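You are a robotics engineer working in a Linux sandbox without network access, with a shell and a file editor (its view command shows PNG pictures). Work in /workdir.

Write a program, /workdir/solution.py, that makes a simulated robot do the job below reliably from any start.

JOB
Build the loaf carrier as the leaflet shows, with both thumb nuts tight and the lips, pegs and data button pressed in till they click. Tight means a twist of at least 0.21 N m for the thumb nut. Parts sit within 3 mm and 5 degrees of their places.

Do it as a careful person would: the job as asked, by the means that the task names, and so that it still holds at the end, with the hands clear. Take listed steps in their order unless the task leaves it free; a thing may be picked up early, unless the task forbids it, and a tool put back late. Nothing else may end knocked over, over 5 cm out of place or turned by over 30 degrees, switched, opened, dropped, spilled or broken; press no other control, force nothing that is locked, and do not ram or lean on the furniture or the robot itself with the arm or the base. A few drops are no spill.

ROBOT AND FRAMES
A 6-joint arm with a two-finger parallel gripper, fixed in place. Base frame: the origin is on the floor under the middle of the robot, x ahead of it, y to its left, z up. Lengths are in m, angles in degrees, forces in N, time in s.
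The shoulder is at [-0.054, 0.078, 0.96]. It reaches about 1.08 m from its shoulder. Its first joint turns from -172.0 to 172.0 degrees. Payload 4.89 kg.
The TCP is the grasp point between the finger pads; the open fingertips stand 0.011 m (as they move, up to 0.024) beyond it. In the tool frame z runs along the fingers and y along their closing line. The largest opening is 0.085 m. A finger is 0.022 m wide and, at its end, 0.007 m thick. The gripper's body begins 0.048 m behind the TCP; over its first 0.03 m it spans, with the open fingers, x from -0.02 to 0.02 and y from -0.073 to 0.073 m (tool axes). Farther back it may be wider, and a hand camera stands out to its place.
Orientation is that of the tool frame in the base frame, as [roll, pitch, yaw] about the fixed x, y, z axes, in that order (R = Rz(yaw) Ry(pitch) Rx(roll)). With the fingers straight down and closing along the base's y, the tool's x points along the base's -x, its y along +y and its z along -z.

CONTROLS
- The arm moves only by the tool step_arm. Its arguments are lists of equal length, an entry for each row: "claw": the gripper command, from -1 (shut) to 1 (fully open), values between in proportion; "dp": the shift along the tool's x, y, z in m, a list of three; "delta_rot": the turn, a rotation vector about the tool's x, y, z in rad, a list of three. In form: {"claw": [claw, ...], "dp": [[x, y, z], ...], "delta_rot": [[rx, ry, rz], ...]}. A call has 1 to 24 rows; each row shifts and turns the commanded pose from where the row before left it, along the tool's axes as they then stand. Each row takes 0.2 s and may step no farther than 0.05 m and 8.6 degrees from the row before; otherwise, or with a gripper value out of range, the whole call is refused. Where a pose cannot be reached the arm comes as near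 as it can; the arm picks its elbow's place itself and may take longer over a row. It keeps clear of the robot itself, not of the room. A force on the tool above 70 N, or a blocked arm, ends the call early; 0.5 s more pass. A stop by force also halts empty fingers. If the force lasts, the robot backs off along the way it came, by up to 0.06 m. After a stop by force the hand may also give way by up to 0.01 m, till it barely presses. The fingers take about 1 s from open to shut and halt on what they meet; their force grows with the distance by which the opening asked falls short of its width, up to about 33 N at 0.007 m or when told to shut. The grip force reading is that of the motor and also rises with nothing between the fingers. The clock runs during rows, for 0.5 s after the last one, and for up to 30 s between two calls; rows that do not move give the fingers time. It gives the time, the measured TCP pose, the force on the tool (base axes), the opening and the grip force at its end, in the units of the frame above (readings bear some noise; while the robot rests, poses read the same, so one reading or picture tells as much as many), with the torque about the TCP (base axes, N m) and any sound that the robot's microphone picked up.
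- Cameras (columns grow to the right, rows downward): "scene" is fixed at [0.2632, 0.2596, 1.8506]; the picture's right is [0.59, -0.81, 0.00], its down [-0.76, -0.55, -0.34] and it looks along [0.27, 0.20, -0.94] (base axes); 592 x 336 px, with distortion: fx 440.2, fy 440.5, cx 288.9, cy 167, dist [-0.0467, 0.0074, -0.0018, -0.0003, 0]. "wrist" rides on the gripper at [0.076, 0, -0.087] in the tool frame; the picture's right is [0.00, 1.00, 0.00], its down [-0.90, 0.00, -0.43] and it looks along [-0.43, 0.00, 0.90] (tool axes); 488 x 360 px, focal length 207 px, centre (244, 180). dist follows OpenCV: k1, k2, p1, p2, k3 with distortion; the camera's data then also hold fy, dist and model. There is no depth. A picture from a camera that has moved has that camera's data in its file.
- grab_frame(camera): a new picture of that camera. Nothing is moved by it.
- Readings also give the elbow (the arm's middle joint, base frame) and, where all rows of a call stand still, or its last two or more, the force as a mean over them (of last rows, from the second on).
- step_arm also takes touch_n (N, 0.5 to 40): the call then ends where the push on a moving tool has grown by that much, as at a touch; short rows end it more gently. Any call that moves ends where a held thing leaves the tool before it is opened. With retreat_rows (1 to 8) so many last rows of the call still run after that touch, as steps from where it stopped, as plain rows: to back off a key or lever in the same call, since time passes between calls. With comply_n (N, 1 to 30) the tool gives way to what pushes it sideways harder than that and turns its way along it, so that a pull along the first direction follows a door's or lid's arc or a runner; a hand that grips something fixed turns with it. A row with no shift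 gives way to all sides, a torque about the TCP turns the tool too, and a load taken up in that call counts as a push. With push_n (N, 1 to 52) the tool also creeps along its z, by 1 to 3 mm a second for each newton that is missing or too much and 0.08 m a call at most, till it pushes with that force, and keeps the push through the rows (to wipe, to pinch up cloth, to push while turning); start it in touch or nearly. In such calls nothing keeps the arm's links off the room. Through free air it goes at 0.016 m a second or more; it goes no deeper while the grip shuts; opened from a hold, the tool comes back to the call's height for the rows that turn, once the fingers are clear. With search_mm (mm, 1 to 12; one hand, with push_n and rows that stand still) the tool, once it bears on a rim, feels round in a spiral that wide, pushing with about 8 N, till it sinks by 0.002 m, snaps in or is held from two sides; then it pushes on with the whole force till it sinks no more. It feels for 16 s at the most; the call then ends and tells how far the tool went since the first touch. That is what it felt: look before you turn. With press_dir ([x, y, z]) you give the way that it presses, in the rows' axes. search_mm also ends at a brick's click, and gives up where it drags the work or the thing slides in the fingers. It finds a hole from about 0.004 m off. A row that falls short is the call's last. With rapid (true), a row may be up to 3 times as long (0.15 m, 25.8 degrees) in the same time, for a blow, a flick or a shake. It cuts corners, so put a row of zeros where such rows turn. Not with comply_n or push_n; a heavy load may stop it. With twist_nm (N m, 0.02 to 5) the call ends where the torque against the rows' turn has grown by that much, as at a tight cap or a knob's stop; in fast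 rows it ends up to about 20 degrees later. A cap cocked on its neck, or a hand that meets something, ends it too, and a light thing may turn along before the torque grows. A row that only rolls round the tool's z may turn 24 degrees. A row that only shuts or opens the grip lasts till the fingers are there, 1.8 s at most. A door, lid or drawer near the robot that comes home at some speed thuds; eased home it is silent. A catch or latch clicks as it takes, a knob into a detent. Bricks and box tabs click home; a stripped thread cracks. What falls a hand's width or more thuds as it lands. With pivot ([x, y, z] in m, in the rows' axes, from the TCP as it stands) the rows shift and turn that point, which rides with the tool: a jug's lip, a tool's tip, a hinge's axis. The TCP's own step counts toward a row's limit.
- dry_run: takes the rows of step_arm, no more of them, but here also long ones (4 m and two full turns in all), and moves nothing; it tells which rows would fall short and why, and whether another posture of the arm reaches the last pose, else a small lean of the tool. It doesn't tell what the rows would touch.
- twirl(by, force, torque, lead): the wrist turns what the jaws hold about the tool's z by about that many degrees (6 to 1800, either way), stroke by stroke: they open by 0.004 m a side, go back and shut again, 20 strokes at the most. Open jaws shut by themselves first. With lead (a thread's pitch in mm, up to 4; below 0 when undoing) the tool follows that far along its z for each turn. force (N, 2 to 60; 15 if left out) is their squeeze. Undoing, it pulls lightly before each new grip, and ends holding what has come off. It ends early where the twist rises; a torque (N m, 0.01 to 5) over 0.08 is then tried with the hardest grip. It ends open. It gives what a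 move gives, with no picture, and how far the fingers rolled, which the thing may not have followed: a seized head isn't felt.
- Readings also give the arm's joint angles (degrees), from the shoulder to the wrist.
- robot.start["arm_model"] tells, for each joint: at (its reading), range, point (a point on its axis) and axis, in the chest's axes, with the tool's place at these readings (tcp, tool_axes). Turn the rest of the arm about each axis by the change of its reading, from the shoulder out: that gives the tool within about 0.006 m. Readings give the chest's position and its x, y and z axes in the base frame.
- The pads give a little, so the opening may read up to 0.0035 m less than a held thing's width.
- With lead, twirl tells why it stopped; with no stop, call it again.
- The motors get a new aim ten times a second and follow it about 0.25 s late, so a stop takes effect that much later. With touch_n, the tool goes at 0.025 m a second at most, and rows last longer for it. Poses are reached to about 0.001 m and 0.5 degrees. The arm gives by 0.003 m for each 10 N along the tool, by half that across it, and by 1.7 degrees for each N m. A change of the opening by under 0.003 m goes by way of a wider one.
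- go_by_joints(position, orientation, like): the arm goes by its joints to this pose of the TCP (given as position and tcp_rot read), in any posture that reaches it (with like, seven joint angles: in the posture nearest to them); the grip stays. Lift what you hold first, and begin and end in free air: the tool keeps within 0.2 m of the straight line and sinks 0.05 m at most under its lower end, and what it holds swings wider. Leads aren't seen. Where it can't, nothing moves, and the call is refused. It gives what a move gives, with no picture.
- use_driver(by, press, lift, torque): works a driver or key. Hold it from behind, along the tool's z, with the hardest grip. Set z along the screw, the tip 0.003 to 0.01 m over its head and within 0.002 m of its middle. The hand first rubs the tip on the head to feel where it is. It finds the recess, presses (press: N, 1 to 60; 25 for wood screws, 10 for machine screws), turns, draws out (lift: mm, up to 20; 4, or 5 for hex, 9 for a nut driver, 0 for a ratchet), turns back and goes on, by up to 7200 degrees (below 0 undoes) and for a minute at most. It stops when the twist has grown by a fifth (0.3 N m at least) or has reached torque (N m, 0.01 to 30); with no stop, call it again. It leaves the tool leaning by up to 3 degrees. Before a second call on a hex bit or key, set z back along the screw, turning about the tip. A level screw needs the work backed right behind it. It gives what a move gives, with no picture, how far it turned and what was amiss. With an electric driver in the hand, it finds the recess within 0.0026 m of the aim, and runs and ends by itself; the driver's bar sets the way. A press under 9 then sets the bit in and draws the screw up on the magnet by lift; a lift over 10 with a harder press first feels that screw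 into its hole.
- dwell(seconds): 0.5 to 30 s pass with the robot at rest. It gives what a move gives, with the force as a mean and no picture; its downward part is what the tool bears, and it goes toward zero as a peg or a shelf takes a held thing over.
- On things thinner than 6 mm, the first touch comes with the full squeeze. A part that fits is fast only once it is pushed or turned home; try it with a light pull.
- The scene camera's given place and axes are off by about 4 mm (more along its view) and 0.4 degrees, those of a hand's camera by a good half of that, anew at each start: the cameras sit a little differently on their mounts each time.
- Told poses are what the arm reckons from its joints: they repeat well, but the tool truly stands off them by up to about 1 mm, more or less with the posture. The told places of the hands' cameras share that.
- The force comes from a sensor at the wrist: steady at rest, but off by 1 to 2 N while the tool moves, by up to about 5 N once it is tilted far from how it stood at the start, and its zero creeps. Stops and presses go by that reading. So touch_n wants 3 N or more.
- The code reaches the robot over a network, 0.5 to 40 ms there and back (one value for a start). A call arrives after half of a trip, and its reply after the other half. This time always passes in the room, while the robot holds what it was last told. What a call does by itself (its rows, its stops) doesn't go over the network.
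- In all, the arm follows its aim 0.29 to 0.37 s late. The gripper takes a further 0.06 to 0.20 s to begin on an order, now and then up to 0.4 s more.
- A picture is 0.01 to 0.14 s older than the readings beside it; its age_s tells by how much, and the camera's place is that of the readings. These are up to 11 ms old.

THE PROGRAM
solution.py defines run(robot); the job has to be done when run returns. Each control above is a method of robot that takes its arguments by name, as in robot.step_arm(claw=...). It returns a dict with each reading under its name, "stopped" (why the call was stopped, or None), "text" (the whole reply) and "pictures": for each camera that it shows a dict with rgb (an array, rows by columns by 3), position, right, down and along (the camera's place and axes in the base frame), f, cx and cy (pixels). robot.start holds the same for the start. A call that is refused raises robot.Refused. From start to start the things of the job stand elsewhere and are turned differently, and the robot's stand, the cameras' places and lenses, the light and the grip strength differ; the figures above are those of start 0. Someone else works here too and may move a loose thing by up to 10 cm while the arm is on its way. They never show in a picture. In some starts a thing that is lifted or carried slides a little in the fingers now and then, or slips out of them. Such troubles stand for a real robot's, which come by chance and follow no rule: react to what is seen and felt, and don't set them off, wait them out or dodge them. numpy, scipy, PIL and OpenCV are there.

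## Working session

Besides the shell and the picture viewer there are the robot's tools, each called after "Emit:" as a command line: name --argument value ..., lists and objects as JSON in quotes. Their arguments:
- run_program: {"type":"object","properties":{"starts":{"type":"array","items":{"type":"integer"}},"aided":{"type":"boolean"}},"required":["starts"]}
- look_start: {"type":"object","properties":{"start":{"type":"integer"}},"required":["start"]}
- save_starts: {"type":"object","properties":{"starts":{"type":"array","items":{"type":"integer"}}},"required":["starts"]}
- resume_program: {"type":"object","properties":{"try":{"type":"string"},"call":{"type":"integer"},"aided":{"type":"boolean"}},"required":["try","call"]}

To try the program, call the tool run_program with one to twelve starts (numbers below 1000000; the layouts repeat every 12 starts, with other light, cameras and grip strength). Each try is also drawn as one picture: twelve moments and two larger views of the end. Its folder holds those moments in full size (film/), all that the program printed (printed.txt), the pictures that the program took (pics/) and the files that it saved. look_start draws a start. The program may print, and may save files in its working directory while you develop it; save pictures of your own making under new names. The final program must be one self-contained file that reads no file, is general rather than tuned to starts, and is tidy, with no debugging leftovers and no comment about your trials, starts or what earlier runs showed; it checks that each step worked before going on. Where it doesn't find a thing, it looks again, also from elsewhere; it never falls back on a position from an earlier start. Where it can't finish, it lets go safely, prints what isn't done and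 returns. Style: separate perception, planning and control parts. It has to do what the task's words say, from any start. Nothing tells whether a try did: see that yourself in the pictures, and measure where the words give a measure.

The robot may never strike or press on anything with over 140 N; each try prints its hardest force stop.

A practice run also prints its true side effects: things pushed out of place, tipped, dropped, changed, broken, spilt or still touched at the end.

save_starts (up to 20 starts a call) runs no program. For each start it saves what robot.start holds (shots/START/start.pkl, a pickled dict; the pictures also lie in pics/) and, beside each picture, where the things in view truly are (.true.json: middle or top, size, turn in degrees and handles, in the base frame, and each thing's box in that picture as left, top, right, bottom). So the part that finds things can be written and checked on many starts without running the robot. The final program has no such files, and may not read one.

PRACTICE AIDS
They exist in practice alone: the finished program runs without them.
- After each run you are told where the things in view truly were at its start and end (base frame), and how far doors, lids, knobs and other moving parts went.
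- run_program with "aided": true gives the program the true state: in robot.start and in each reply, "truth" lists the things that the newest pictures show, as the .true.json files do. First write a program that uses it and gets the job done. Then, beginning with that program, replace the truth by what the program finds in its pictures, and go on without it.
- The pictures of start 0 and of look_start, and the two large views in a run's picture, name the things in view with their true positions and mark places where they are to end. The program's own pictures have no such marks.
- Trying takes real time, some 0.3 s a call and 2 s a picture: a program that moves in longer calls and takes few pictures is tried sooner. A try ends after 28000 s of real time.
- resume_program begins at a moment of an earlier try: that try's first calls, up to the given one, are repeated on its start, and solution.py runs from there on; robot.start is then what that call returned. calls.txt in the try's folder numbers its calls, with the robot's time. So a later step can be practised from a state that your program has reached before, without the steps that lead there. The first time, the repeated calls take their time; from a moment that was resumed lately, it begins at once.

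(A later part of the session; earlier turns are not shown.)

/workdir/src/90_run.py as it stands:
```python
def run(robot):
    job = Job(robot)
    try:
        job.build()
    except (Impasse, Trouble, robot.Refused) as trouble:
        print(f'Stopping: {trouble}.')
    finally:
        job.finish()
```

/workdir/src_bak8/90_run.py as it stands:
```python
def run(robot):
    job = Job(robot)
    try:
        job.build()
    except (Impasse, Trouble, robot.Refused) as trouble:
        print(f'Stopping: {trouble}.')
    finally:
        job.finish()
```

```bash
cd /workdir; ls; wc -l src/*; cat build.sh; cat devrun.py | head -80
```

```text
ba.py
build.sh
build0.sh
core.py
dev.py
devrun.py
dims.py
ds.py
dv.py
e1.py
e2.py
e3.py
e4.py
e5.py
e6.py
ed.py
exp.py
fake.py
kin.py
lab.py
labbuild.sh
lg.sh
lib0.py
log.txt
m9.npy
mosaic.py
oracle.txt
pfit.py
pics
rect.py
rp.py
runs
seg.sh
shots
small.py
solution.py
src
src_bak1
src_bak2
src_bak3
src_bak4
src_bak5
src_bak6
src_bak7
src_bak8
start0
t1.py
t10.py
t11.py
t12.py
t13.py
t14.py
t15.py
t16.py
t17.py
t18.py
t19.py
t2.py
t20.py
t21.py
t22.py
t23.py
t24.py
t25.py
t26.py
t27.py
t28.py
t29.py
t3.py
t30.py
t31.py
t32.py
t33.py
t34.py
t35.py
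t36.py
t37.py
t38.py
t39.py
t4.py
t40.py
t41.py
t42.py
t43.py
t44.py
t45.py
t46.py
t47.py
t48.py
t49.py
t5.py
t50.py
t6.py
t7.py
t8.py
t9.py
v
x1.py
x2.py
x3.py
x4.py
x9.npy
    13 src/00_head.py
   276 src/10_geometry.py
   251 src/20_parts.py
   322 src/30_fit.py
   572 src/40_find.py
   301 src/45_scene.py
   236 src/50_reach.py
   308 src/60_grasps.py
   236 src/65_strategy.py
   116 src/70_arm.py
   463 src/75_hand.py
   249 src/80_job.py
     8 src/90_run.py
  3351 total
#!/bin/sh
cd /workdir
cat src/[0-8]*.py > core.py
cat src/[0-8]*.py ${1:-src/90_run.py} > solution.py
import time as _time, traceback as _tb, pickle as _pk, builtins as _bi, re as _re
_LOG=open('log.txt','w'); _STATES={}; _COUNT=[0]; LIMIT=[2600,14]
class Enough(Exception): pass
def print(*a):
    line=' '.join(map(str,a)); _LOG.write(line+'\n'); _LOG.flush()
    if _re.match(r'Setback|Stopping|Not |The loaf|END|Trace',line): _bi.print(('#%d '%_R[0].n if _R else '')+line[-260:])
    if line.startswith('Setback'):
        _COUNT[0]+=1
        if _COUNT[0]>LIMIT[1]: _COUNT[0]=-99; raise Enough()
_R=[]
def dump(job):
    e=job.hand.eyes
    _STATES[_R[0].n]=dict(things=[(t.kind,t.T,t.place,t.fast) for t in job.scene.things],bench=job.scene.bench,mount=e.mount.error,palette=e.palette.bench,seat=e.seat)
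    _pk.dump(_STATES,open('states.pkl','wb'))
np.set_printoptions(suppress=True, linewidth=220)
class Logged:
    def __init__(s, r): s.r, s.start, s.Refused, s.n, s.truth, s.t = r, r.start, r.Refused, 0, r.start.get('truth'), 0
    def __getattr__(s, name):
        def call(**k):
            r = getattr(s.r, name)(**k); s.n += 1
            if r.get('truth') and name == 'grab_frame': s.truth = r['truth']
            if name == 'grab_frame': print('  #%d pic' % s.n); return r
            s.t = r['t']
            opt = ' '.join('%s=%s' % (a, round(b, 3)) for a, b in k.items() if a not in ('claw', 'dp', 'delta_rot', 'press_dir'))
            st = (r['stopped'] or '').replace("the force on the tool changed by as much as was asked; the commanded pose now lies on the row's line, as far along as the tool got", 'touch')
            ex = ' '.join('%s=%s' % (a, r[a]) for a in ('heard', 'fingers rolled', 'strokes') if a in r)
            if 'out of reach' in r['text']: ex += ' ' + [l for l in r['text'].split('\n') if 'out of reach' in l][0][:200]
            print('  #%d t%.0f %s%s %s %s %s F%s T%s w%.1f %s %s' % (s.n, r['t'], name[:5], len(k.get('dp', '')), opt, (np.array(r['position']) * 1000).round(1), r['tcp_rot'], r['force'], r['torque'], r['width'] * 1000, st, ex))
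            return r
        return call
def _show(t):
    T = t.T if t.grip is None else t.grip
    import warnings; warnings.simplefilter('ignore')
    return '%s%s %s %s m%.2f' % (t.kind, '' if t.grip is None else '(hand)', (T[:3, 3] * 1000).round(1), Rotation.from_matrix(T[:3, :3]).as_euler('xyz', True).round(1), t.match)
def _truth(R, t):
    if not R.truth: return ''
    name = {'nut': 'thumb nut'}.get(t.kind, t.kind)
    L = [e for e in (R.truth['things'] if isinstance(R.truth, dict) else R.truth) if name in e.get('name', '') and 'centre' in e]
    if not L: return ' TRUE none'
    mid = t.middle if t.kind != 'floor' else apply(t.T, (0, 0, 0.0625))
    key = lambda e: np.array(e['centre'])
    e = min(L, key=lambda e: np.linalg.norm(key(e) - mid))
    return ' TRUE-believed %s yaw %s tilt %s' % (((key(e) - mid) * 1000).round(1), e.get('yaw'), e.get('tilt'))
def _patch(cls, name, before=None, after=None):
    f = getattr(cls, name)
    def g(self, *a, **k):
        if before: print(before(self, *a, **k))
        t0 = _time.process_time(); r = f(self, *a, **k); dt = _time.process_time() - t0
        if after: print(after(r, self, *a, **k) + (' (%.1fs)' % dt if dt > 1.5 else ''))
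        return r
    setattr(cls, name, g)
def instrument(R):
    _patch(Eyes, 'track', None, lambda r, e, t, *a: ' track ' + _show(t) + _truth(R, t))
    _patch(Eyes, 'track_floor', None, lambda r, e, *a, **k: ' floor %.2f %s' % (-1 if r is None else r, _show(e.scene.floor)) + _truth(R, e.scene.floor))
    def ih(r, g, v):
        t = g.thing; t.T = t.pose_in(v); return ' hand slid=%s %s' % (r, _show(t)) + _truth(R, t)
    _patch(Grip, 'update', lambda g, v: ' was ' + _show(g.thing), ih)
    _patch(Eyes, 'height', None, lambda r, e, t, v: ' height %s %s' % (None if r is None else round(r * 1000, 1), _show(t)) + _truth(R, t))
    _patch(Eyes, 'reconsider', None, lambda r, e, t, v: ' reconsidered %s %s' % (t in e.scene.things, _show(t)) + _truth(R, t))
    _patch(Eyes, 'find_missing', None, lambda r, e, *a: ' found ' + ' | '.join(map(_show, r)))
    _patch(Eyes, 'calibrate', None, lambda r, e, v: ' mount %s' % (difference(np.eye(4), e.mount.error) * 1000).round(1))
    _patch(Hand, 'carry', lambda h, m: '== t%.0f #%d CARRY %s -> %s cost %.1f lean %.0f open %.0f' % (R.t, R.n, _show(m.thing), m.site.base.kind if m.site.base else 'bench', m.cost, m.hold.lean, m.pick.opening * 1000))
    for n in ('press', 'tighten'): _patch(Hand, n, lambda h, t, n=n: '== t%.0f #%d %s %s' % (R.t, R.n, n.upper(), _show(t)))
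    _patch(Hand, 'rake', lambda h, s: '== t%.0f #%d RAKE %s by %s force %d' % (R.t, R.n, _show(s.thing), (s.shift * 1000).round(), s.force))
    _patch(Fitter, 'rock', None, lambda r, f, *a: ' rocked %.1f' % (f.height * 1000))
    _patch(Hand, 'pull_floor', lambda h, d: '== t%.0f #%d PULL %s' % (R.t, R.n, (d.shift * 1000).round()))
    _patch(Scout, 'review', lambda h, p: '== t%.0f #%d REVIEW %s' % (R.t, R.n, (np.array(p) * 1000).round()))
    for n in ('search', 'inspect_carrier', 'locate_floor'): _patch(Scout, n, lambda h, *a, n=n: '== t%.0f #%d %s' % (R.t, R.n, n.upper()))
    _patch(Fitter, 'lower', None, lambda r, f, *a: ' left %.1f' % (f.height * 1000))
    _patch(Arm, 'search', lambda a: ' SEARCH-MM')
    _patch(Fitter, 'roll_on', None, lambda r, f, *a: ' rolled %.1f' % (f.height * 1000))
    _patch(Fitter, 'line_up', None, lambda r, f, T: ' lined %s %.2f' % (((T - f.arm.tool)[:3, 3] * 1000).round(1), gap(T, f.arm.tool)[1]))
def run(robot):
    main(robot, lambda job: job.build())
def main(robot, what):
    R = Logged(robot); _R.append(R); instrument(R)
    job = Job(R)
    adv = Job.advance
    def advance(j, kind):
        if R.t > LIMIT[0]: raise Enough()
```

```bash
cd /workdir; cat src/00_head.py src/90_run.py; awk 'length>110{print FILENAME":"FNR": "length}' src/*.py
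```

```text
"""Builds the loaf carrier."""

import copy
import itertools
from collections import namedtuple
from functools import cached_property, lru_cache

import cv2
import numpy as np
from scipy import ndimage
from scipy.spatial import cKDTree
from scipy.spatial.transform import Rotation

def run(robot):
    job = Job(robot)
    try:
        job.build()
    except (Impasse, Trouble, robot.Refused) as trouble:
        print(f'Stopping: {trouble}.')
    finally:
        job.finish()
src/40_find.py:134: 111
src/80_job.py:105: 113
```

```bash
cd /workdir; cat src/80_job.py
```

```text
# ======================================================================
# Control, part 4: looking round
# ======================================================================

HIGH = 1.15             # the hand is above everything on the bench at this height
HEADROOM = {'end plate': 0.16, 'divider': 0.11}     # for a missing part that may stand anywhere

# Views as (x, y) from the floor's middle, distance, yaw and lean.
TOUR = [(-0.08, -0.5, 0.3, -90, 0), (-0.16, -0.4, 0.3, 0, 0), (0.1, -0.36, 0.32, 0, 5),
        (-0.03, -0.17, 0.25, -90, 0), (-0.16, -0.13, 0.25, 0, 0), (-0.06, -0.08, 0.22, 170, 0),
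        (-0.06, 0.08, 0.22, 150, 15), (-0.03, 0.17, 0.25, 90, 10), (-0.01, 0, 0.22, 0, 40),
        (0.1, 0.1, 0.3, 0, 15), (-0.16, 0.14, 0.25, 0, 0), (-0.13, 0.42, 0.32, 30, 15)]
FLOOR_VIEWS = [(0, 0.12, 0.27, 0, 25), (0, -0.12, 0.27, 0, 25), (0, 0, 0.33, 0, 0)]


class Scout:
    """Takes the camera to where it can see what is needed."""

    def __init__(self, hand):
        self.hand, self.eyes, self.scene = hand, hand.eyes, hand.scene
        self.planner, self.rounds = hand.planner, itertools.count()

    def views(self, stations):
        """Pictures from (target, distance, yaw, lean), in the order that suits the arm."""
        hand, here = self.hand, self.hand.arm.aim[:3, 3]
        if np.linalg.norm(stations[-1][0] - here) < np.linalg.norm(stations[0][0] - here):
            stations = stations[::-1]
        opening, views = None if hand.load else FULL_OPENING, []
        lowest = LOW + max(height * bool(self.scene.missing(kind)) for kind, height in HEADROOM.items())
        for station in stations:
            space = hand.space(opening)
            tool = self.planner.vantage(space, lowest, *station)
            if tool is not None and space.route(hand.arm.aim, tool):
                hand.go(tool, opening)
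                views.append(self.eyes.look())
        return views

    def from_above(self, swing=0):
        return self.views([(turn(Z, a + swing / 4) @ (0.74, 0, BENCH_Z), 0.52, a + 90 - swing, 0)
                           for a in (-22, 3, 28, 53)])

    def round_floor(self, stations, swing=0):
        T = self.scene.floor.T
        return self.views([(apply(T, (x, y, 0)), distance, heading(T[:3, 0]) + yaw + swing, lean)
                           for x, y, distance, yaw, lean in stations])

    def close_by(self, point):
        outward = heading(point - self.planner.chain.base) + 25 * (next(self.rounds) % 3 - 1)
        return self.views([(point, 0.3, outward - 70, 0), (point, 0.18, outward - 25, 48),
                           (point, 0.19, outward, 12), (point, 0.19, outward + 80, 25)])

    def survey(self):
        """Finds the large things, the camera's seat and then the small parts."""
        hand, eyes = self.hand, self.eyes
        first = [eyes.look()]
        hand.arm.straight(hand.arm.level_with(max(HIGH, hand.arm.aim[2, 3])), 0.03)
        views = []
        for swing in (0, 45, -45):
            views += self.from_above(swing)
            missing = eyes.find_fixtures(views)
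            if not missing:
                break
        if set(missing) - {'leaflet'}:
            raise Impasse(f'not found: {", ".join(missing)}')
        views += first + self.round_floor(TOUR)
        eyes.calibrate(views)
        self.make_sure(eyes.find_missing(views))

    def make_sure(self, things, enough=GOOD_MATCH):
        """Takes a closer look at those parts that were not seen well enough or lie askew."""
        for thing in things:
            if thing in self.scene.things and (thing.match < enough or rank(thing) % 1):
                self.eyes.reconsider(thing, self.close_by(thing.middle))

    def search(self, kind):
        """Looks all over the bench, from other sides each time, till no part of a kind is missing."""
        for swing in (0, 50, -50):
            if swing < 0:
                self.scene.phantoms.clear()
            views = self.round_floor(TOUR, swing) + self.from_above(swing)
            for thing in self.scene.loose(kind) if swing else ():
                self.eyes.reconsider(thing, views)
            self.make_sure(self.eyes.find_missing(views), SURE_MATCH)
            if not self.scene.missing(kind):
                return
        raise Impasse(f'a {kind} is nowhere to be seen')

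    def locate_floor(self):
        eyes = self.eyes
        views = self.round_floor(FLOOR_VIEWS)
        match, T = eyes.track_floor(views, 0.012, 3) or 0.0, self.scene.floor.T
        if match < GOOD_MATCH and eyes.find_floor(views + self.from_above()):
            views = self.round_floor(FLOOR_VIEWS)
            if (eyes.track_floor(views, 0.006, 1.5) or 0.0) < match:
                self.scene.set_floor(T)
        return views

    def review(self, point):
        """Looks again at everything round and below a point where something went wrong."""
        below = np.array([point[0], point[1], min(point[2], LOW + 0.02)])
        near_floor = inside_rim(self.scene.floor, point[:2]) > -0.05
        views = (self.locate_floor() if near_floor else []) + self.close_by(below)
        for thing in list(self.scene.things):
            distance = thing.solids().distance(np.linspace(point, below, 12)).min()
            if thing.kind in PLACES and thing.grip is None and distance < (0.1 if thing.place is None else 0.03):
                self.eyes.reconsider(thing, views)
        self.make_sure(self.eyes.find_missing(views, 0.42), SURE_MATCH)

    def inspect_carrier(self):
        """Checks that all mounted parts are still in their seats."""
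        views = self.locate_floor()
        for thing in self.scene.mounted():
            height = self.eyes.height(thing, nearest_views(views, thing.middle, 3))
            if height is None or height > SEATED:
                self.eyes.reconsider(thing, views + self.close_by(thing.middle))


# ======================================================================
# The job
# ======================================================================

class Job:
    """Builds the carrier in the leaflet's order and sorts out what goes wrong."""

    def __init__(self, robot):
        self.scene, self.arm = Scene(), Arm(robot)
        self.planner = Planner(Chain(robot.start), self.scene.things)
        self.strategy = Strategy(self.planner, self.scene)
        self.hand = Hand(self.arm, Eyes(robot, self.arm, self.scene), self.planner, self.scene)
        self.scout = Scout(self.hand)

    def build(self):
        kinds = list(PLACES)
        self.scout.survey()
        self.mount(kinds[:1])
        self.persist(self.bring_floor_near, 6)
        for thing in self.scene.loose(*STUBBY):
            self.persist(lambda: self.bring_out(thing), 2)
        self.mount(kinds[:kinds.index('rail')], inspect=True)
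        self.mount(kinds[:kinds.index('nut')])
        self.persist(self.bring_floor_near, 6)
        self.mount(kinds, inspect=True)

    def mount(self, kinds, inspect=False):
        """Gets all parts of some kinds mounted and fast, in their order."""
        for kind in kinds:
            if not self.persist(lambda: self.advance(kind), 2 * len(PLACES[kind]) + 20):
                raise Impasse(f'the {kind} could not be mounted')
        if inspect:
            self.persist(lambda: self.scout.inspect_carrier() or True, 2)
            self.mount(kinds)

    def persist(self, step, limit):
        """Repeats a step till it reports that all is done. Tells whether it has."""
        trouble = None
        for _ in range(limit):
            try:
                if trouble or self.hand.load:
                    self.recover(trouble and trouble.where)
                trouble = None
                if step():
                    return True
            except Trouble as setback:
                print(f'Setback: {setback}.')
                trouble = setback
        return False

    def recover(self, where):
        hand = self.hand
        hand.take_stock()
        if where is not None:
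            self.scout.review(where)
        if hand.load:
            hand.tries += 1
            self.unload([hand.site] if hand.site and hand.tries == 1 else [])

    def unload(self, sites):
        """Takes the held part to the first site that will do, or else sets it aside."""
        hand, thing = self.hand, self.hand.load
        sites = sites + self.strategy.parking_sites(thing)[max(hand.tries - 2, 0):]
        for site in sites:
            if not hand.askew and hand.way_down(site):
                return hand.deliver(site)
        hand.put_down(self.strategy.free_spots(thing, -1.0))

    # ---- steps: each does one thing, or tells that nothing is left to do ----

    def advance(self, kind):
        scene = self.scene
        unfastened = [t for t in scene.mounted(kind) if not t.fast]
        if unfastened:
            self.hand.fasten(unfastened[0])
        elif not scene.free_places(kind):
            return True
        elif scene.missing(kind):
            self.scout.search(kind)
        else:
            move = self.strategy.toward_carrier(kind)
            if move is None:
                self.loosen(min(scene.loose(kind), key=lambda t: t.strokes))
            elif len(move.thing.failed) >= 3:
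                self.loosen(move.thing)
            else:
                self.hand.carry(move)
        return False

    def loosen(self, thing):
        """Draws a part into the open that cannot be taken where it lies."""
        where, stroke = thing.middle, self.strategy.stroke(thing)
        thing.failed, thing.strokes = set(), thing.strokes + 1
        if not (self.hand.rake(stroke) if stroke else thing.strokes < 3):
            self.scene.strike_off(thing)
        raise Trouble(f'the {thing.kind} could not be taken where it lay', where)

    def bring_floor_near(self):
        drag = self.strategy.drag()
        if drag is None:
            return True
        move = next(filter(None, map(self.strategy.parking, self.strategy.in_floors_way())), None)
        if move:
            self.hand.carry(move)
        else:
            self.hand.pull_floor(drag)
            self.scout.locate_floor()
        return False

    def bring_out(self, thing):
        """Moves a small part aside now if the carrier would be in the way of it later."""
        if thing in self.scene.things and self.strategy.shut_in_later(thing):
            move = self.strategy.parking(thing)
            if move:
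                self.hand.carry(move)
        return True

    def finish(self):
        """Lets go of whatever is still held, takes the hand clear and reports."""
        hand = self.hand
        if hand.load:
            hand.site = None
            self.persist(lambda: True, 4)
        if hand.load:
            hand.lower_and_release()
        hand.rise(max(HIGH - self.arm.aim[2, 3], 0.0))
        undone = {kind: len(places) - sum(t.fast for t in self.scene.mounted(kind))
                  for kind, places in PLACES.items()}
        left = ', '.join(f'{count} x {kind}' for kind, count in undone.items() if count)
        print(f'Not mounted and fast: {left}.' if left else 'The loaf carrier is built.')
```

```bash
cd /workdir; cat src/75_hand.py
```

```text
# ======================================================================
# Control, part 2: fitting a held part by feel
# ======================================================================

GIVE = 3000.0           # N/m; how the arm gives along the tool
PROBES = {'peg': (7, 20), 'button': (7, 20), 'rail': (8, 14), 'end plate': (7, 12, 17)}
ON_THREAD = 0.0105      # a nut that stands lower than this is past the end of its rod
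RAIL_BLOCKED = 0.33     # N m about the TCP when one end of the rail bears on a tie rod
PAST_THREAD = 0.112     # an end plate that stands lower than this is on the plain part of its rod


def pecks(pitch, count):
    """Offsets on a honeycomb, nearest first; the first coordinate is the less certain one."""
    points = [(i + j / 2, 0.866 * j) for i in range(-5, 6) for j in range(-3, 4)]
    return pitch * np.array(sorted(points, key=lambda p: np.hypot(p[0] / 1.5, p[1]))[:count])


class Fitter:
    """Brings a held part down to its seat; `seat` is the tool's pose once it is there."""

    def __init__(self, arm, thing, seat, entry):
        self.arm, self.thing, self.seat, self.entry = arm, thing, seat, entry
        self.goal = seat @ thing.grip
        self.slack = 0.0025 if thing.kind == 'rail' else 0.004
        self.hindered = False

    @property
    def height(self):
        return self.arm.tool[2, 3] - self.seat[2, 3]

    def _trouble(self, what):
        return Trouble(f'the {self.thing.kind} {what}', self.goal[:3, 3])

    def lower(self, height, force, step=0.002):
        """Goes down to a height over the seat, or till it pushes with a force."""
        return self.arm.straight(self.arm.level_with(self.seat[2, 3] + height), step, touch_n=force)

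    def push(self, height=0.0, step=0.002):
        """Pushes down with rising forces. Tells whether the part has got to a height."""
        for force in PROBES.get(self.thing.kind, (7, 10)):
            self.lower(height - 0.003 - force / GIVE, force, step)
            if self.height < height + self.slack:
                return True
        self.hindered = True
        return False

    def work_in(self, height=0.0, step=0.002):
        """Pushes down to a height, feeling round for the hole wherever the part bears on a rim."""
        last = np.inf
        while not self.push(height, step):
            if self.height > last - 0.002:
                raise self._trouble('does not go in')
            last = self.height
            self.arm.search()

    def peck(self, starts, attempt):
        """Makes an attempt from one pose after the other, till one of them works."""
        arm = self.arm
        for i, start in enumerate(starts):
            if i:
                arm.straight(arm.level_with(start[2, 3]), 0.006)
                arm.straight(start)
            if attempt():
                return
        raise self._trouble('does not go in')

    def line_up(self, tool):
        self.arm.straight(tool, 0.004, touch_n=7)
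        if self.arm.tool[2, 3] > tool[2, 3] + 0.003:
            raise self._trouble('meets something too early')
        self.arm.settle(tool)

    def set_down(self):
        """Stands the part on a flat surface."""
        self.line_up(shifted(self.seat, 0.01 * Z))
        self.lower(-0.012, 4)

    def stow(self):
        """Puts the part in a slot of its rack, pushing only if it does not go in freely."""
        self.line_up(shifted(self.seat, (self.entry + 0.005) * Z))
        if self.lower(0.0, 4) and self.height > 0.002:
            self.work_in()

    def insert(self):
        kind = self.thing.kind
        if kind == 'rail':
            self.thread_rail()
        else:
            self.line_up(shifted(self.seat, (self.entry + 0.005) * Z))
        if kind == 'nut':
            across = unit(self.arm.aim[:3, 0] * (1, 1, 0))
            self.peck([shifted(self.arm.aim, a * across + b * np.cross(Z, across))
                       for a, b in pecks(0.0012, 9)], self.roll_on)
        elif self.entry == TIE_TOP:
            self.thread_plate()
        else:
            self.work_in()

    def click(self):
        """Presses ever harder till the part clicks. Tells whether it has."""
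        for force in (15, 25, 33):
            if 'snap' not in self.arm.heard:
                self.lower(-0.003 - force / GIVE, force)
        return 'snap' in self.arm.heard

    def roll_on(self):
        """Rolls a nut, pushing lightly, till it sinks to where the thread takes it."""
        arm = self.arm
        self.lower(0.003, 4)
        axis = apply(arm.aim, self.thing.grip[:3, 3])
        arm.run([turned(arm.aim, Z, -8 * k, axis) for k in range(1, 12)], push_n=5)
        return self.height < ON_THREAD

    def thread_plate(self):
        """Puts an end plate over its tie rod, slides it down and swings it on to the dowel."""
        self.work_in(PAST_THREAD)
        self.work_in(DOWEL_HEIGHT + 0.01, 0.005)
        rod, start = apply(self.goal, (FENCE_X, 0, 0)), self.arm.level_with(self.seat[2, 3] + 0.02)
        self.peck([turned(start, Z, swing, rod) for swing in (0, 0.8, -0.8, 1.6, -1.6, 2.6, -2.6)],
                  lambda: self.push() or (self.height < DOWEL_HEIGHT - 0.003 and self.rock(rod)))

    def rock(self, pivot):
        """Rocks a part that sticks, pushing on. Tells whether it has got to its seat."""
        arm = self.arm
        rows = [turned(arm.aim, axis, angle, pivot) for axis in self.goal[:3, :3].T[::-1]
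                for angle in (0.7, 0.7, -0.7, -0.7, 0)]
        arm.run(rows, push_n=12, press_dir=(-arm.aim[2, :3]).tolist())
        return self.height < self.slack

    def thread_rail(self):
        """Puts the rail over the tie rods, one end after the other. An end that bears on
        its rod shows as a torque, long before the force is large enough to be felt."""
        arm, across, along = self.arm, self.goal[:3, 0], self.goal[:3, 1]
        end = apply(self.goal, (0, END_Y, 0))

        def slanted(tool, drop):
            return turned(tool, across, np.degrees(drop / (2 * END_Y)), end + self.entry * Z)

        def sinks(pose_at):
            free, start = arm.torque @ across, arm.aim
            for depth in (0.003, 0.005, 0.007, 0.009):
                arm.run([pose_at(start, depth)])
                if abs(arm.torque @ across - free) > RAIL_BLOCKED:
                    return False
            return True

        self.line_up(slanted(shifted(self.seat, (self.entry + 0.003) * Z), -0.009))
        self.peck([shifted(arm.aim, a * across + b * along) for a, b in pecks(0.0009, 23)],
                  lambda: sinks(lambda tool, depth: shifted(tool, -depth * Z)))
        self.peck([shifted(turned(arm.aim, Z, np.degrees(a / (2 * END_Y)), end), 0.4 * b * along)
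                   for a, b in pecks(0.0009, 23)], lambda: sinks(slanted))


# ======================================================================
# Control, part 3: taking, carrying and fastening parts
# ======================================================================

TIGHT = 0.3             # N m
NUT_OPENING = 0.048
SQUARE_MATCH = 0.45     # a held nut that matches worse than this is tilted between the pads


class Hand:
    """Moves about the scene and works on it, checking each step."""

    def __init__(self, arm, eyes, planner, scene):
        self.arm, self.eyes, self.planner, self.scene = arm, eyes, planner, scene
        self.load = self.hold = self.grip = self.site = None
        self.tries = 0

    @property
    def askew(self):
        """Whether the held part does not sit between the pads as it should."""
        return (not -0.004 < self.arm.opening - self.hold.width < 0.002
                or (self.load.kind == 'nut' and self.load.match < SQUARE_MATCH))

    def space(self, opening=None):
        return self.planner.space(self.arm.opening if opening is None else opening, self.load)

    def go(self, goal, opening=None):
        """Goes to a pose round all that is known, opening or shutting empty fingers meanwhile."""
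        arm, space = self.arm, self.space(opening)
        if opening is not None and space.clearance(arm.aim, 0.005) < 0.004:
            self.rise()
        path = space.route(arm.aim, goal)
        if path is None:
            self.rise()
            path = space.route(arm.aim, goal)
        if path is None:
            raise Trouble('there is no free way')
        if opening is not None:
            arm.order_opening(opening)
        if arm.follow(path):
            raise Trouble('the arm was stopped on its way', arm.tool[:3, 3])
        arm.resync()

    def rise(self, by=0.05, step=0.012):
        self.arm.straight(self.space().climb(self.arm.aim, by)[-1], step, rest=1)

    def back_off(self):
        self.arm.aim = self.arm.tool
        self.arm.straight(backed(self.arm.aim), 0.012, rest=2)

    def close_on(self, tool, width, name, slack=0.003):
        """Comes in along the fingers and shuts them on something of a given width."""
        arm, opening = self.arm, self.arm.opening
        arm.straight(backed(tool, 0.034))
        arm.straight(tool, 0.005, touch_n=8)
        fault = 'out of reach or blocked' if gap(arm.tool, tool)[0] > 0.003 else None
        if not fault:
            arm.set_opening(0.0)
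            fault = None if -0.004 < arm.opening - width < slack else 'not between the fingers'
        if fault:
            arm.set_opening(opening)
            self.back_off()
            raise Trouble(f'the {name} is {fault}', tool[:3, 3])

    # ---- carrying -------------------------------------------------------

    def carry(self, move):
        self.take(move.thing, move.pick, move.hold)
        self.deliver(move.site)

    def take(self, thing, pick, hold):
        arm, eyes = self.arm, self.eyes
        thing.T = thing.T @ pick.spin
        relative = inverse(thing.T) @ pick.tool
        thing.failed.add(id(hold))
        self.go(backed(pick.tool), pick.opening)
        view = eyes.look()
        if eyes.shows(view, thing) and eyes.track(thing, [view]) < thing.doubt:
            thing.doubt -= 0.15
            thing.failed.remove(id(hold))
            raise Trouble(f'the {thing.kind} does not look as expected', thing.middle)
        skew = angle_between(relative[:3, 1], hold.tool[:3, 1])
        self.close_on(thing.T @ relative, hold.width, thing.kind, 0.003 + 0.0006 * skew)
        thing.grip = aligned(inverse(arm.tool) @ thing.T, hold)
        self.load, self.hold, self.site, self.tries = thing, hold, None, 0
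        self.grip, arm.held = Grip(thing, self.scene.things), min(hold.width, arm.opening)
        arm.straight(shifted(arm.aim, PULL_OUT * Z), 0.006, rest=2)
        for _ in range(4):
            if self.askew:          # its slot may still keep it from turning
                self.grip.touched = True
                self.rise(0.01, 0.003)
        self.look_at_load()

    def look_at_load(self):
        view = self.eyes.look()
        self.grip.update(view)
        if self.askew:
            raise Trouble(f'the {self.load.kind} is held askew')
        return view

    def deliver(self, site):
        """Puts the held part on one of a site's goals and lets it go."""
        arm, thing, self.site = self.arm, self.load, site
        drop = self.hover(site)
        goal = frame_of(site) @ drop.goal @ drop.spin
        fitter = Fitter(arm, thing, goal @ inverse(thing.grip), site.entry)
        mounting, arm.heard, clicked = site.base is self.scene.floor, '', False
        try:
            (fitter.insert if mounting else fitter.stow if site.entry else fitter.set_down)()
            if mounting and thing.kind in SNAPS:
                clicked = fitter.click()
                if not clicked and fitter.height < SEATED:
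                    self.heed_silence(goal)
            elif fitter.hindered:
                self.check_grip(goal)
        except Trouble:
            arm.held, self.grip.touched = None, True
            arm.straight(arm.level_with(fitter.seat[2, 3] + site.entry + HOVER), 0.008)
            raise
        self.let_go(goal)
        if mounting:
            self.scene.mount(thing, drop.goal, clicked)
        if mounting and thing.kind == 'nut':
            return self.tighten(thing)
        self.back_off()
        if mounting:
            self.check_seat(thing)
        elif self.eyes.track(thing, [self.eyes.look()]) < GOOD_MATCH:
            raise Trouble(f'the {thing.kind} is not seen as it was put', thing.middle)

    def way_down(self, site):
        """How the part, as it is held now, can be put on one of a site's goals; or None."""
        return self.planner.drop(self.load, self.load.grip, self.arm.opening, site, slack=0.002)

    def hover(self, site):
        """Holds the part over its goal, and looks at both till they are as expected."""
        thing = self.load
        for _ in range(4):
            drop = self.way_down(site)
            if drop is None:
                raise Trouble(f'the {thing.kind} cannot be put down as it is held')

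            def over():
                seat = frame_of(site) @ drop.goal @ drop.spin @ inverse(thing.grip)
                return shifted(seat, (site.entry + HOVER) * Z)

            self.go(over())
            view = self.look_at_load()
            if site.base is self.scene.floor:
                self.check_floor(view, thing.shape.solids.moved(site.base.T @ drop.goal))
            distance, angle = gap(over(), self.arm.tool)
            if distance < 0.006 and angle < 3:
                return drop
        raise Trouble(f'the {thing.kind} keeps moving in the fingers')

    def let_go(self, at):
        self.arm.set_opening(self.arm.opening + 2 * RELEASE)
        self.arm.aim = self.arm.tool
        self.load.T, self.load.grip, self.load.failed = at, None, set()
        self.load = None

    def put_down(self, points):
        """Lowers the part as it is held and lets go at the touch: over one of some points of
        the bench, or else right here."""
        arm, thing, space = self.arm, self.load, self.space()
        self.rise(0.03)
        for swing, point in itertools.product((0, 50, -50, 100, -100, 180), points):
            outward = heading(point - self.planner.chain.base[:2])
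            R = turn(Z, outward + swing - heading(-arm.aim[:3, 0])) @ arm.aim[:3, :3]
            low = thing.shape.extent(R @ thing.grip[:3, :3])[0][2] + (R @ thing.grip[:3, 3])[2]
            over = pose((*point, BENCH_Z + 0.06 - min(low, -0.03)), R)
            if space.clearance(shifted(over, -0.04 * Z), 0.01) > 0.005 and space.route(arm.aim, over):
                self.go(over)
                break
        self.lower_and_release()
        raise Trouble(f'the {thing.kind} has been put down unsteadily', thing.middle)

    def lower_and_release(self):
        arm = self.arm
        arm.held = None
        arm.straight(arm.level_with(BENCH_Z), 0.004, touch_n=4)
        self.let_go(arm.tool @ self.load.grip)
        self.back_off()

    def take_stock(self):
        """After a setback: finds out whether the part is still held, and strikes it off if not."""
        arm = self.arm
        if self.load:
            arm.held = None
            arm.run([arm.aim] * 3)
            if arm.opening > 0.004:
                arm.held = arm.opening
            else:
                self.scene.things.remove(self.load)
                self.load = None
        arm.resync()

    # ---- checking and fastening -----------------------------------------

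    def heed_silence(self, goal):
        """A part that has gone down without a click is tried once more. If a lip stays silent,
        it is upside down."""
        thing = self.load
        if thing.kind == 'lip' and self.tries:
            thing.grip = thing.grip @ TURNED_OVER
            self.grip = Grip(thing, self.scene.things)
        if thing.kind == 'lip' or not self.tries:
            raise Trouble(f'the {thing.kind} does not click', goal[:3, 3])

    def check_grip(self, goal):
        """Makes sure that the held part has gone in, and has not just slid in the fingers."""
        self.grip.touched = True
        self.grip.update(self.eyes.look())
        distance, angle = gap(self.arm.tool @ self.load.grip, goal)
        if distance > 0.006 or angle > 5:
            raise Trouble(f'the {self.load.kind} has slid in the fingers', goal[:3, 3])

    def check_floor(self, view, focus=None):
        match = self.eyes.track_floor([view], focus=focus)
        if match is not None and match < FLOOR_MATCH:
            raise Trouble('the floor is not where it was', self.scene.floor.p)

    def height_of(self, thing):
        """How far a mounted part stands over its seat."""
        view = self.eyes.look()
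        self.check_floor(view)
        height = self.eyes.height(thing, [view])
        if height is None:
            raise Trouble(f'the {thing.kind} is not seen in its place', thing.middle)
        return height

    def check_seat(self, thing):
        if self.height_of(thing) > SEATED and thing.kind not in SNAPS:
            thing.fast = False

    def fasten(self, thing):
        if thing.kind == 'nut':
            above = self.planner.over_nut(shifted(thing.T, 0.007 * Z))
            self.go(backed(above), NUT_OPENING)
            self.tighten(thing)
        else:
            self.press(thing)

    def press(self, thing):
        """Presses a part home with the shut fingertips. If it will not go, it counts as loose."""
        arm = self.arm
        top = apply(thing.T, (0, 0, thing.shape.skin[:, 2].max()))
        tool = self.planner.reach_for(top + 0.008 * Z, 0.0, 0.0, (0, 15, 30), without=[thing])
        if tool is None:
            raise Trouble(f'the {thing.kind} cannot be pressed')
        self.go(shifted(tool, 0.03 * Z), 0.0)
        arm.heard, force = '', 38 if thing.kind in SNAPS else 12
        arm.straight(shifted(tool, -(0.011 + force / GIVE) * Z), 0.003, touch_n=force)
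        arm.straight(shifted(tool, 0.04 * Z), rest=2)
        height = self.height_of(thing)
        thing.fast = 'snap' in arm.heard or height < (SEATED / 2 if thing.kind in SNAPS else SEATED)
        if not thing.fast:
            thing.place, thing.T = None, shifted(thing.T, height * Z)

    def tighten(self, nut):
        """Screws a nut down from its rod's end till the twist rises and it sits on the rail."""
        arm, tight = self.arm, False
        arm.set_opening(NUT_OPENING)
        try:
            for _ in range(8):
                height = self.height_of(nut)
                if tight and height < SEATED:
                    nut.fast = True
                    return
                tool = self.planner.over_nut(shifted(nut.T, height * Z), heading(-arm.aim[:3, 0]))
                if gap(arm.tool, tool)[0] > 0.01 and arm.straight(backed(tool, 0.004), 0.005, touch_n=8):
                    break
                arm.settle(tool)
                if tight:
                    arm.twirl(-270, 2 * TIGHT)
                tight = arm.twirl(1800, TIGHT)
            raise Trouble('the nut does not get tight', nut.middle)
        finally:
            last_joint = np.degrees(self.planner.chain.joints(arm.aim)[0][0, 5])
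            arm.straight(turned(backed(arm.aim), Z, 0.15 * last_joint), rest=1)

    def rake(self, stroke):
        """Draws a part along with the shut fingertips. Tells whether it may have been met."""
        arm = self.arm
        self.go(shifted(stroke.tool, 0.03 * Z), 0.0)
        touched = arm.straight(shifted(stroke.tool, -0.005 * bool(stroke.force) * Z), 0.002, touch_n=4)
        if touched or not stroke.force:
            arm.straight(shifted(arm.aim, -stroke.force / GIVE * Z), 0.002)
            arm.straight(shifted(arm.aim, stroke.shift), 0.003, touch_n=20)
        arm.straight(shifted(arm.aim, 0.03 * Z), 0.005, rest=1)
        return bool(touched) or not stroke.force

    def pull_floor(self, drag):
        """Takes the floor by a tie rod and slides it over the bench."""
        arm, floor = self.arm, self.scene.floor
        tool = self.planner.pull(self.scene, drag.rod, drag.shift)
        if tool is None:
            raise Trouble('the tie rod cannot be taken')
        relative = inverse(floor.T) @ tool
        self.go(backed(tool), ROD_OPENING)
        self.check_floor(self.eyes.look())
        self.close_on(floor.T @ relative, 0.008, 'tie rod')
        before = arm.tool[:3, 3]
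        arm.straight(shifted(arm.aim, drag.shift), 0.004, touch_n=35)
        *_, after = dragged(floor.T, drag.rod, (arm.tool[:3, 3] - before) * (1, 1, 0))
        self.scene.set_floor(after)
        arm.set_opening(ROD_OPENING)
        self.back_off()
```

```bash
cd /workdir; sed -n 125,140p src/40_find.py; grep -n "PIXEL_ORIGIN" src/*.py
```

```text
        """How well some points fall on stray lines, from 0 to 1 for each."""
        pixels, depth = self.view.project(points)
        near = np.exp(-(sample(self.distance_to_lines, pixels) / blur) ** 2)
        return near * self.view.inside(pixels, depth)

    def support(self, ends, radius):
        """How much of the outlines of some round bars, given by their ends, is on stray lines."""
        across = radius * unit(np.cross(ends[:, 1] - ends[:, 0], ends[:, 0] - self.view.eye))
        points = ends[:, :1] + np.linspace(0, 1, 5)[:, None] * (ends[:, 1:] - ends[:, :1])
        return self.on_lines(np.hstack([points + across[:, None], points - across[:, None]]), 1.8).mean(axis=1)

    def bars_along(self, line, radius):
        """The round bars, at all heights and slopes, of which a line could be an edge."""
        heights = np.arange(BENCH_Z + radius, BENCH_Z + 0.14, 0.003)
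        a, b = (self.view.on_level(pixel, heights) for pixel in line)
        ends = np.stack(np.broadcast_arrays(a[:, None], b[None]), 2).reshape(-1, 2, 3)
src/30_fit.py:48:        self.f, self.centre = picture['f'], np.array([picture['cx'], picture['cy']]) - PIXEL_ORIGIN
src/30_fit.py:118:PIXEL_ORIGIN = 0.5
```

```bash
cd /workdir; sed -n 1,135p src/30_fit.py
```

```text
# ======================================================================
# Perception, part 1: pictures and the fitting of shapes to them
# ======================================================================

class Thing:
    """A thing in the room. While it is held, `grip` is its pose in the tool frame."""

    def __init__(self, kind, T, shape=None):
        self.kind, self.T, self.shape = kind, T, shape or SHAPES[kind]
        self.grip = None
        self.place = None           # its pose on the floor, once it is mounted
        self.fast = False           # clicked in or screwed tight, if it needs to be
        self.match = 0.0            # how well the pictures agreed with it the last time
        self.doubt = 0.5 if kind == 'nut' else 0.4      # a poorer match calls for a closer look
        self.focus = None           # solids near which its edges count most
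        self.failed = set()         # the holds that have not worked on it where it lies
        self.strokes = 0            # how often a fingertip has been drawn over it

    @property
    def p(self):
        return self.T[:3, 3]

    @property
    def middle(self):
        return apply(self.T, self.shape.middle)

    def pose_in(self, view):
        return self.T if self.grip is None else view.tool @ self.grip

    def solids(self, view=None):
        return self.shape.solids.moved(self.T if view is None else self.pose_in(view))


class Mount:
    """How the hand's camera truly sits, relative to its told pose."""

    def __init__(self):
        self.error = np.eye(4)


class View:
    """One picture of the hand's camera with the tool's pose and opening."""

    def __init__(self, picture, tool, opening, mount):
        axes = np.stack([picture[k] for k in ('right', 'down', 'along')], 1)
        self.told = pose(picture['position'], Rotation.from_matrix(axes).as_matrix())
        self.tool, self.opening, self.mount = tool, round(float(opening), 4), mount
        self.f, self.centre = picture['f'], np.array([picture['cx'], picture['cy']]) - PIXEL_ORIGIN
        self.rgb = np.ascontiguousarray(picture['rgb'][:, :, :3])
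        self.size = np.array(self.rgb.shape[1::-1])
        self._slopes = self._hand = self.colours = None

    @property
    def camera(self):
        return self.told @ self.mount.error

    @property
    def eye(self):
        return self.camera[:3, 3]

    def project(self, points):
        """Pixel coordinates and depth."""
        q = apply(inverse(self.camera), points)
        depth = np.maximum(q[..., 2], 1e-3)
        return self.centre + self.f * q[..., :2] / depth[..., None], q[..., 2]

    def rays(self, pixels):
        xy = (np.asarray(pixels, float) - self.centre) / self.f
        return np.concatenate([xy, np.ones_like(xy[..., :1])], -1) @ self.camera[:3, :3].T

    def on_level(self, pixels, z):
        d = self.rays(pixels)
        return self.eye + d * ((z - self.eye[2]) / np.minimum(d[..., 2], -1e-3))[..., None]

    def inside(self, pixels, depth, border=4):
        return (depth > 0.02) & ((pixels > border) & (pixels < self.size - 1 - border)).all(axis=-1)

    def hand(self, with_palm=True):
        """The hand's solids in the base frame."""
        return Solids.join([finger_solids(self.opening)] + [PALM] * with_palm).moved(self.tool)

    def hand_mask(self):
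        """The pixels that the hand covers, with a rim."""
        if self._hand is None:
            self._hand = self.cover(self.hand().grown(0.002))
        return self._hand

    def cover(self, solids):
        """The pixels that some solids cover."""
        mask = np.zeros(self.rgb.shape[:2], np.uint8)
        a = np.arange(12) * np.pi / 6
        ring = np.stack([np.cos(a), np.sin(a)], 1)
        drum = np.array([(x, y, z) for x, y in ring for z in (-1, 1)])
        cube = np.array(list(itertools.product((-1, 1), repeat=3)))
        to_camera = inverse(self.camera)
        for T, half, is_round in zip(solids.frames, solids.halves, solids.rounds):
            q = apply(to_camera @ T, half * (drum if is_round else cube))
            front, behind = q[q[:, 2] > 0.01], q[q[:, 2] <= 0.01, None]
            if len(front):
                cut = front + (behind - front) * (front[:, 2:] - 0.01) / (front - behind)[..., 2:]
                q = np.vstack([front, cut.reshape(-1, 3)])
                pixels = self.centre + self.f * q[:, :2] / q[:, 2:]
                cv2.fillConvexPoly(mask, cv2.convexHull(np.round(pixels * 4).astype(np.int32)), 1,
                                   shift=2)
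        return mask > 0

    def slopes(self, pixels, normals):
        """The colour's slope across and along edges with the given normals."""
        if self._slopes is None:
            image = self.rgb.astype(np.float32)
            self._slopes = [ndimage.gaussian_filter(image, (0.8, 0.8, 0), order=order)
                            for order in ((0, 1, 0), (1, 0, 0))]
        gx, gy = (sample(g, pixels, cv2.INTER_CUBIC) for g in self._slopes)
        nx, ny = normals[..., :1], normals[..., 1:]
        return gx * nx + gy * ny, gy * nx - gx * ny


PIXEL_ORIGIN = 0.5


def sample(image, pixels, method=cv2.INTER_LINEAR):
    shape = pixels.shape[:-1]
    flat = pixels.reshape(-1, 2).astype(np.float32)
    count = len(flat)
    flat = np.concatenate([flat, np.zeros((-count % 256 or (0 if count else 256), 2), np.float32)])
    out = cv2.remap(image, flat.reshape(-1, 256, 2), None, method)
    return out.reshape((-1,) + image.shape[2:])[:count].reshape(shape + image.shape[2:])


class Edges:
    """The edge points of one thing that one view should show."""

    def __init__(self, thing, view, others):
        self.thing, self.view = thing, view
        T, eye = thing.pose_in(view), view.eye
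```

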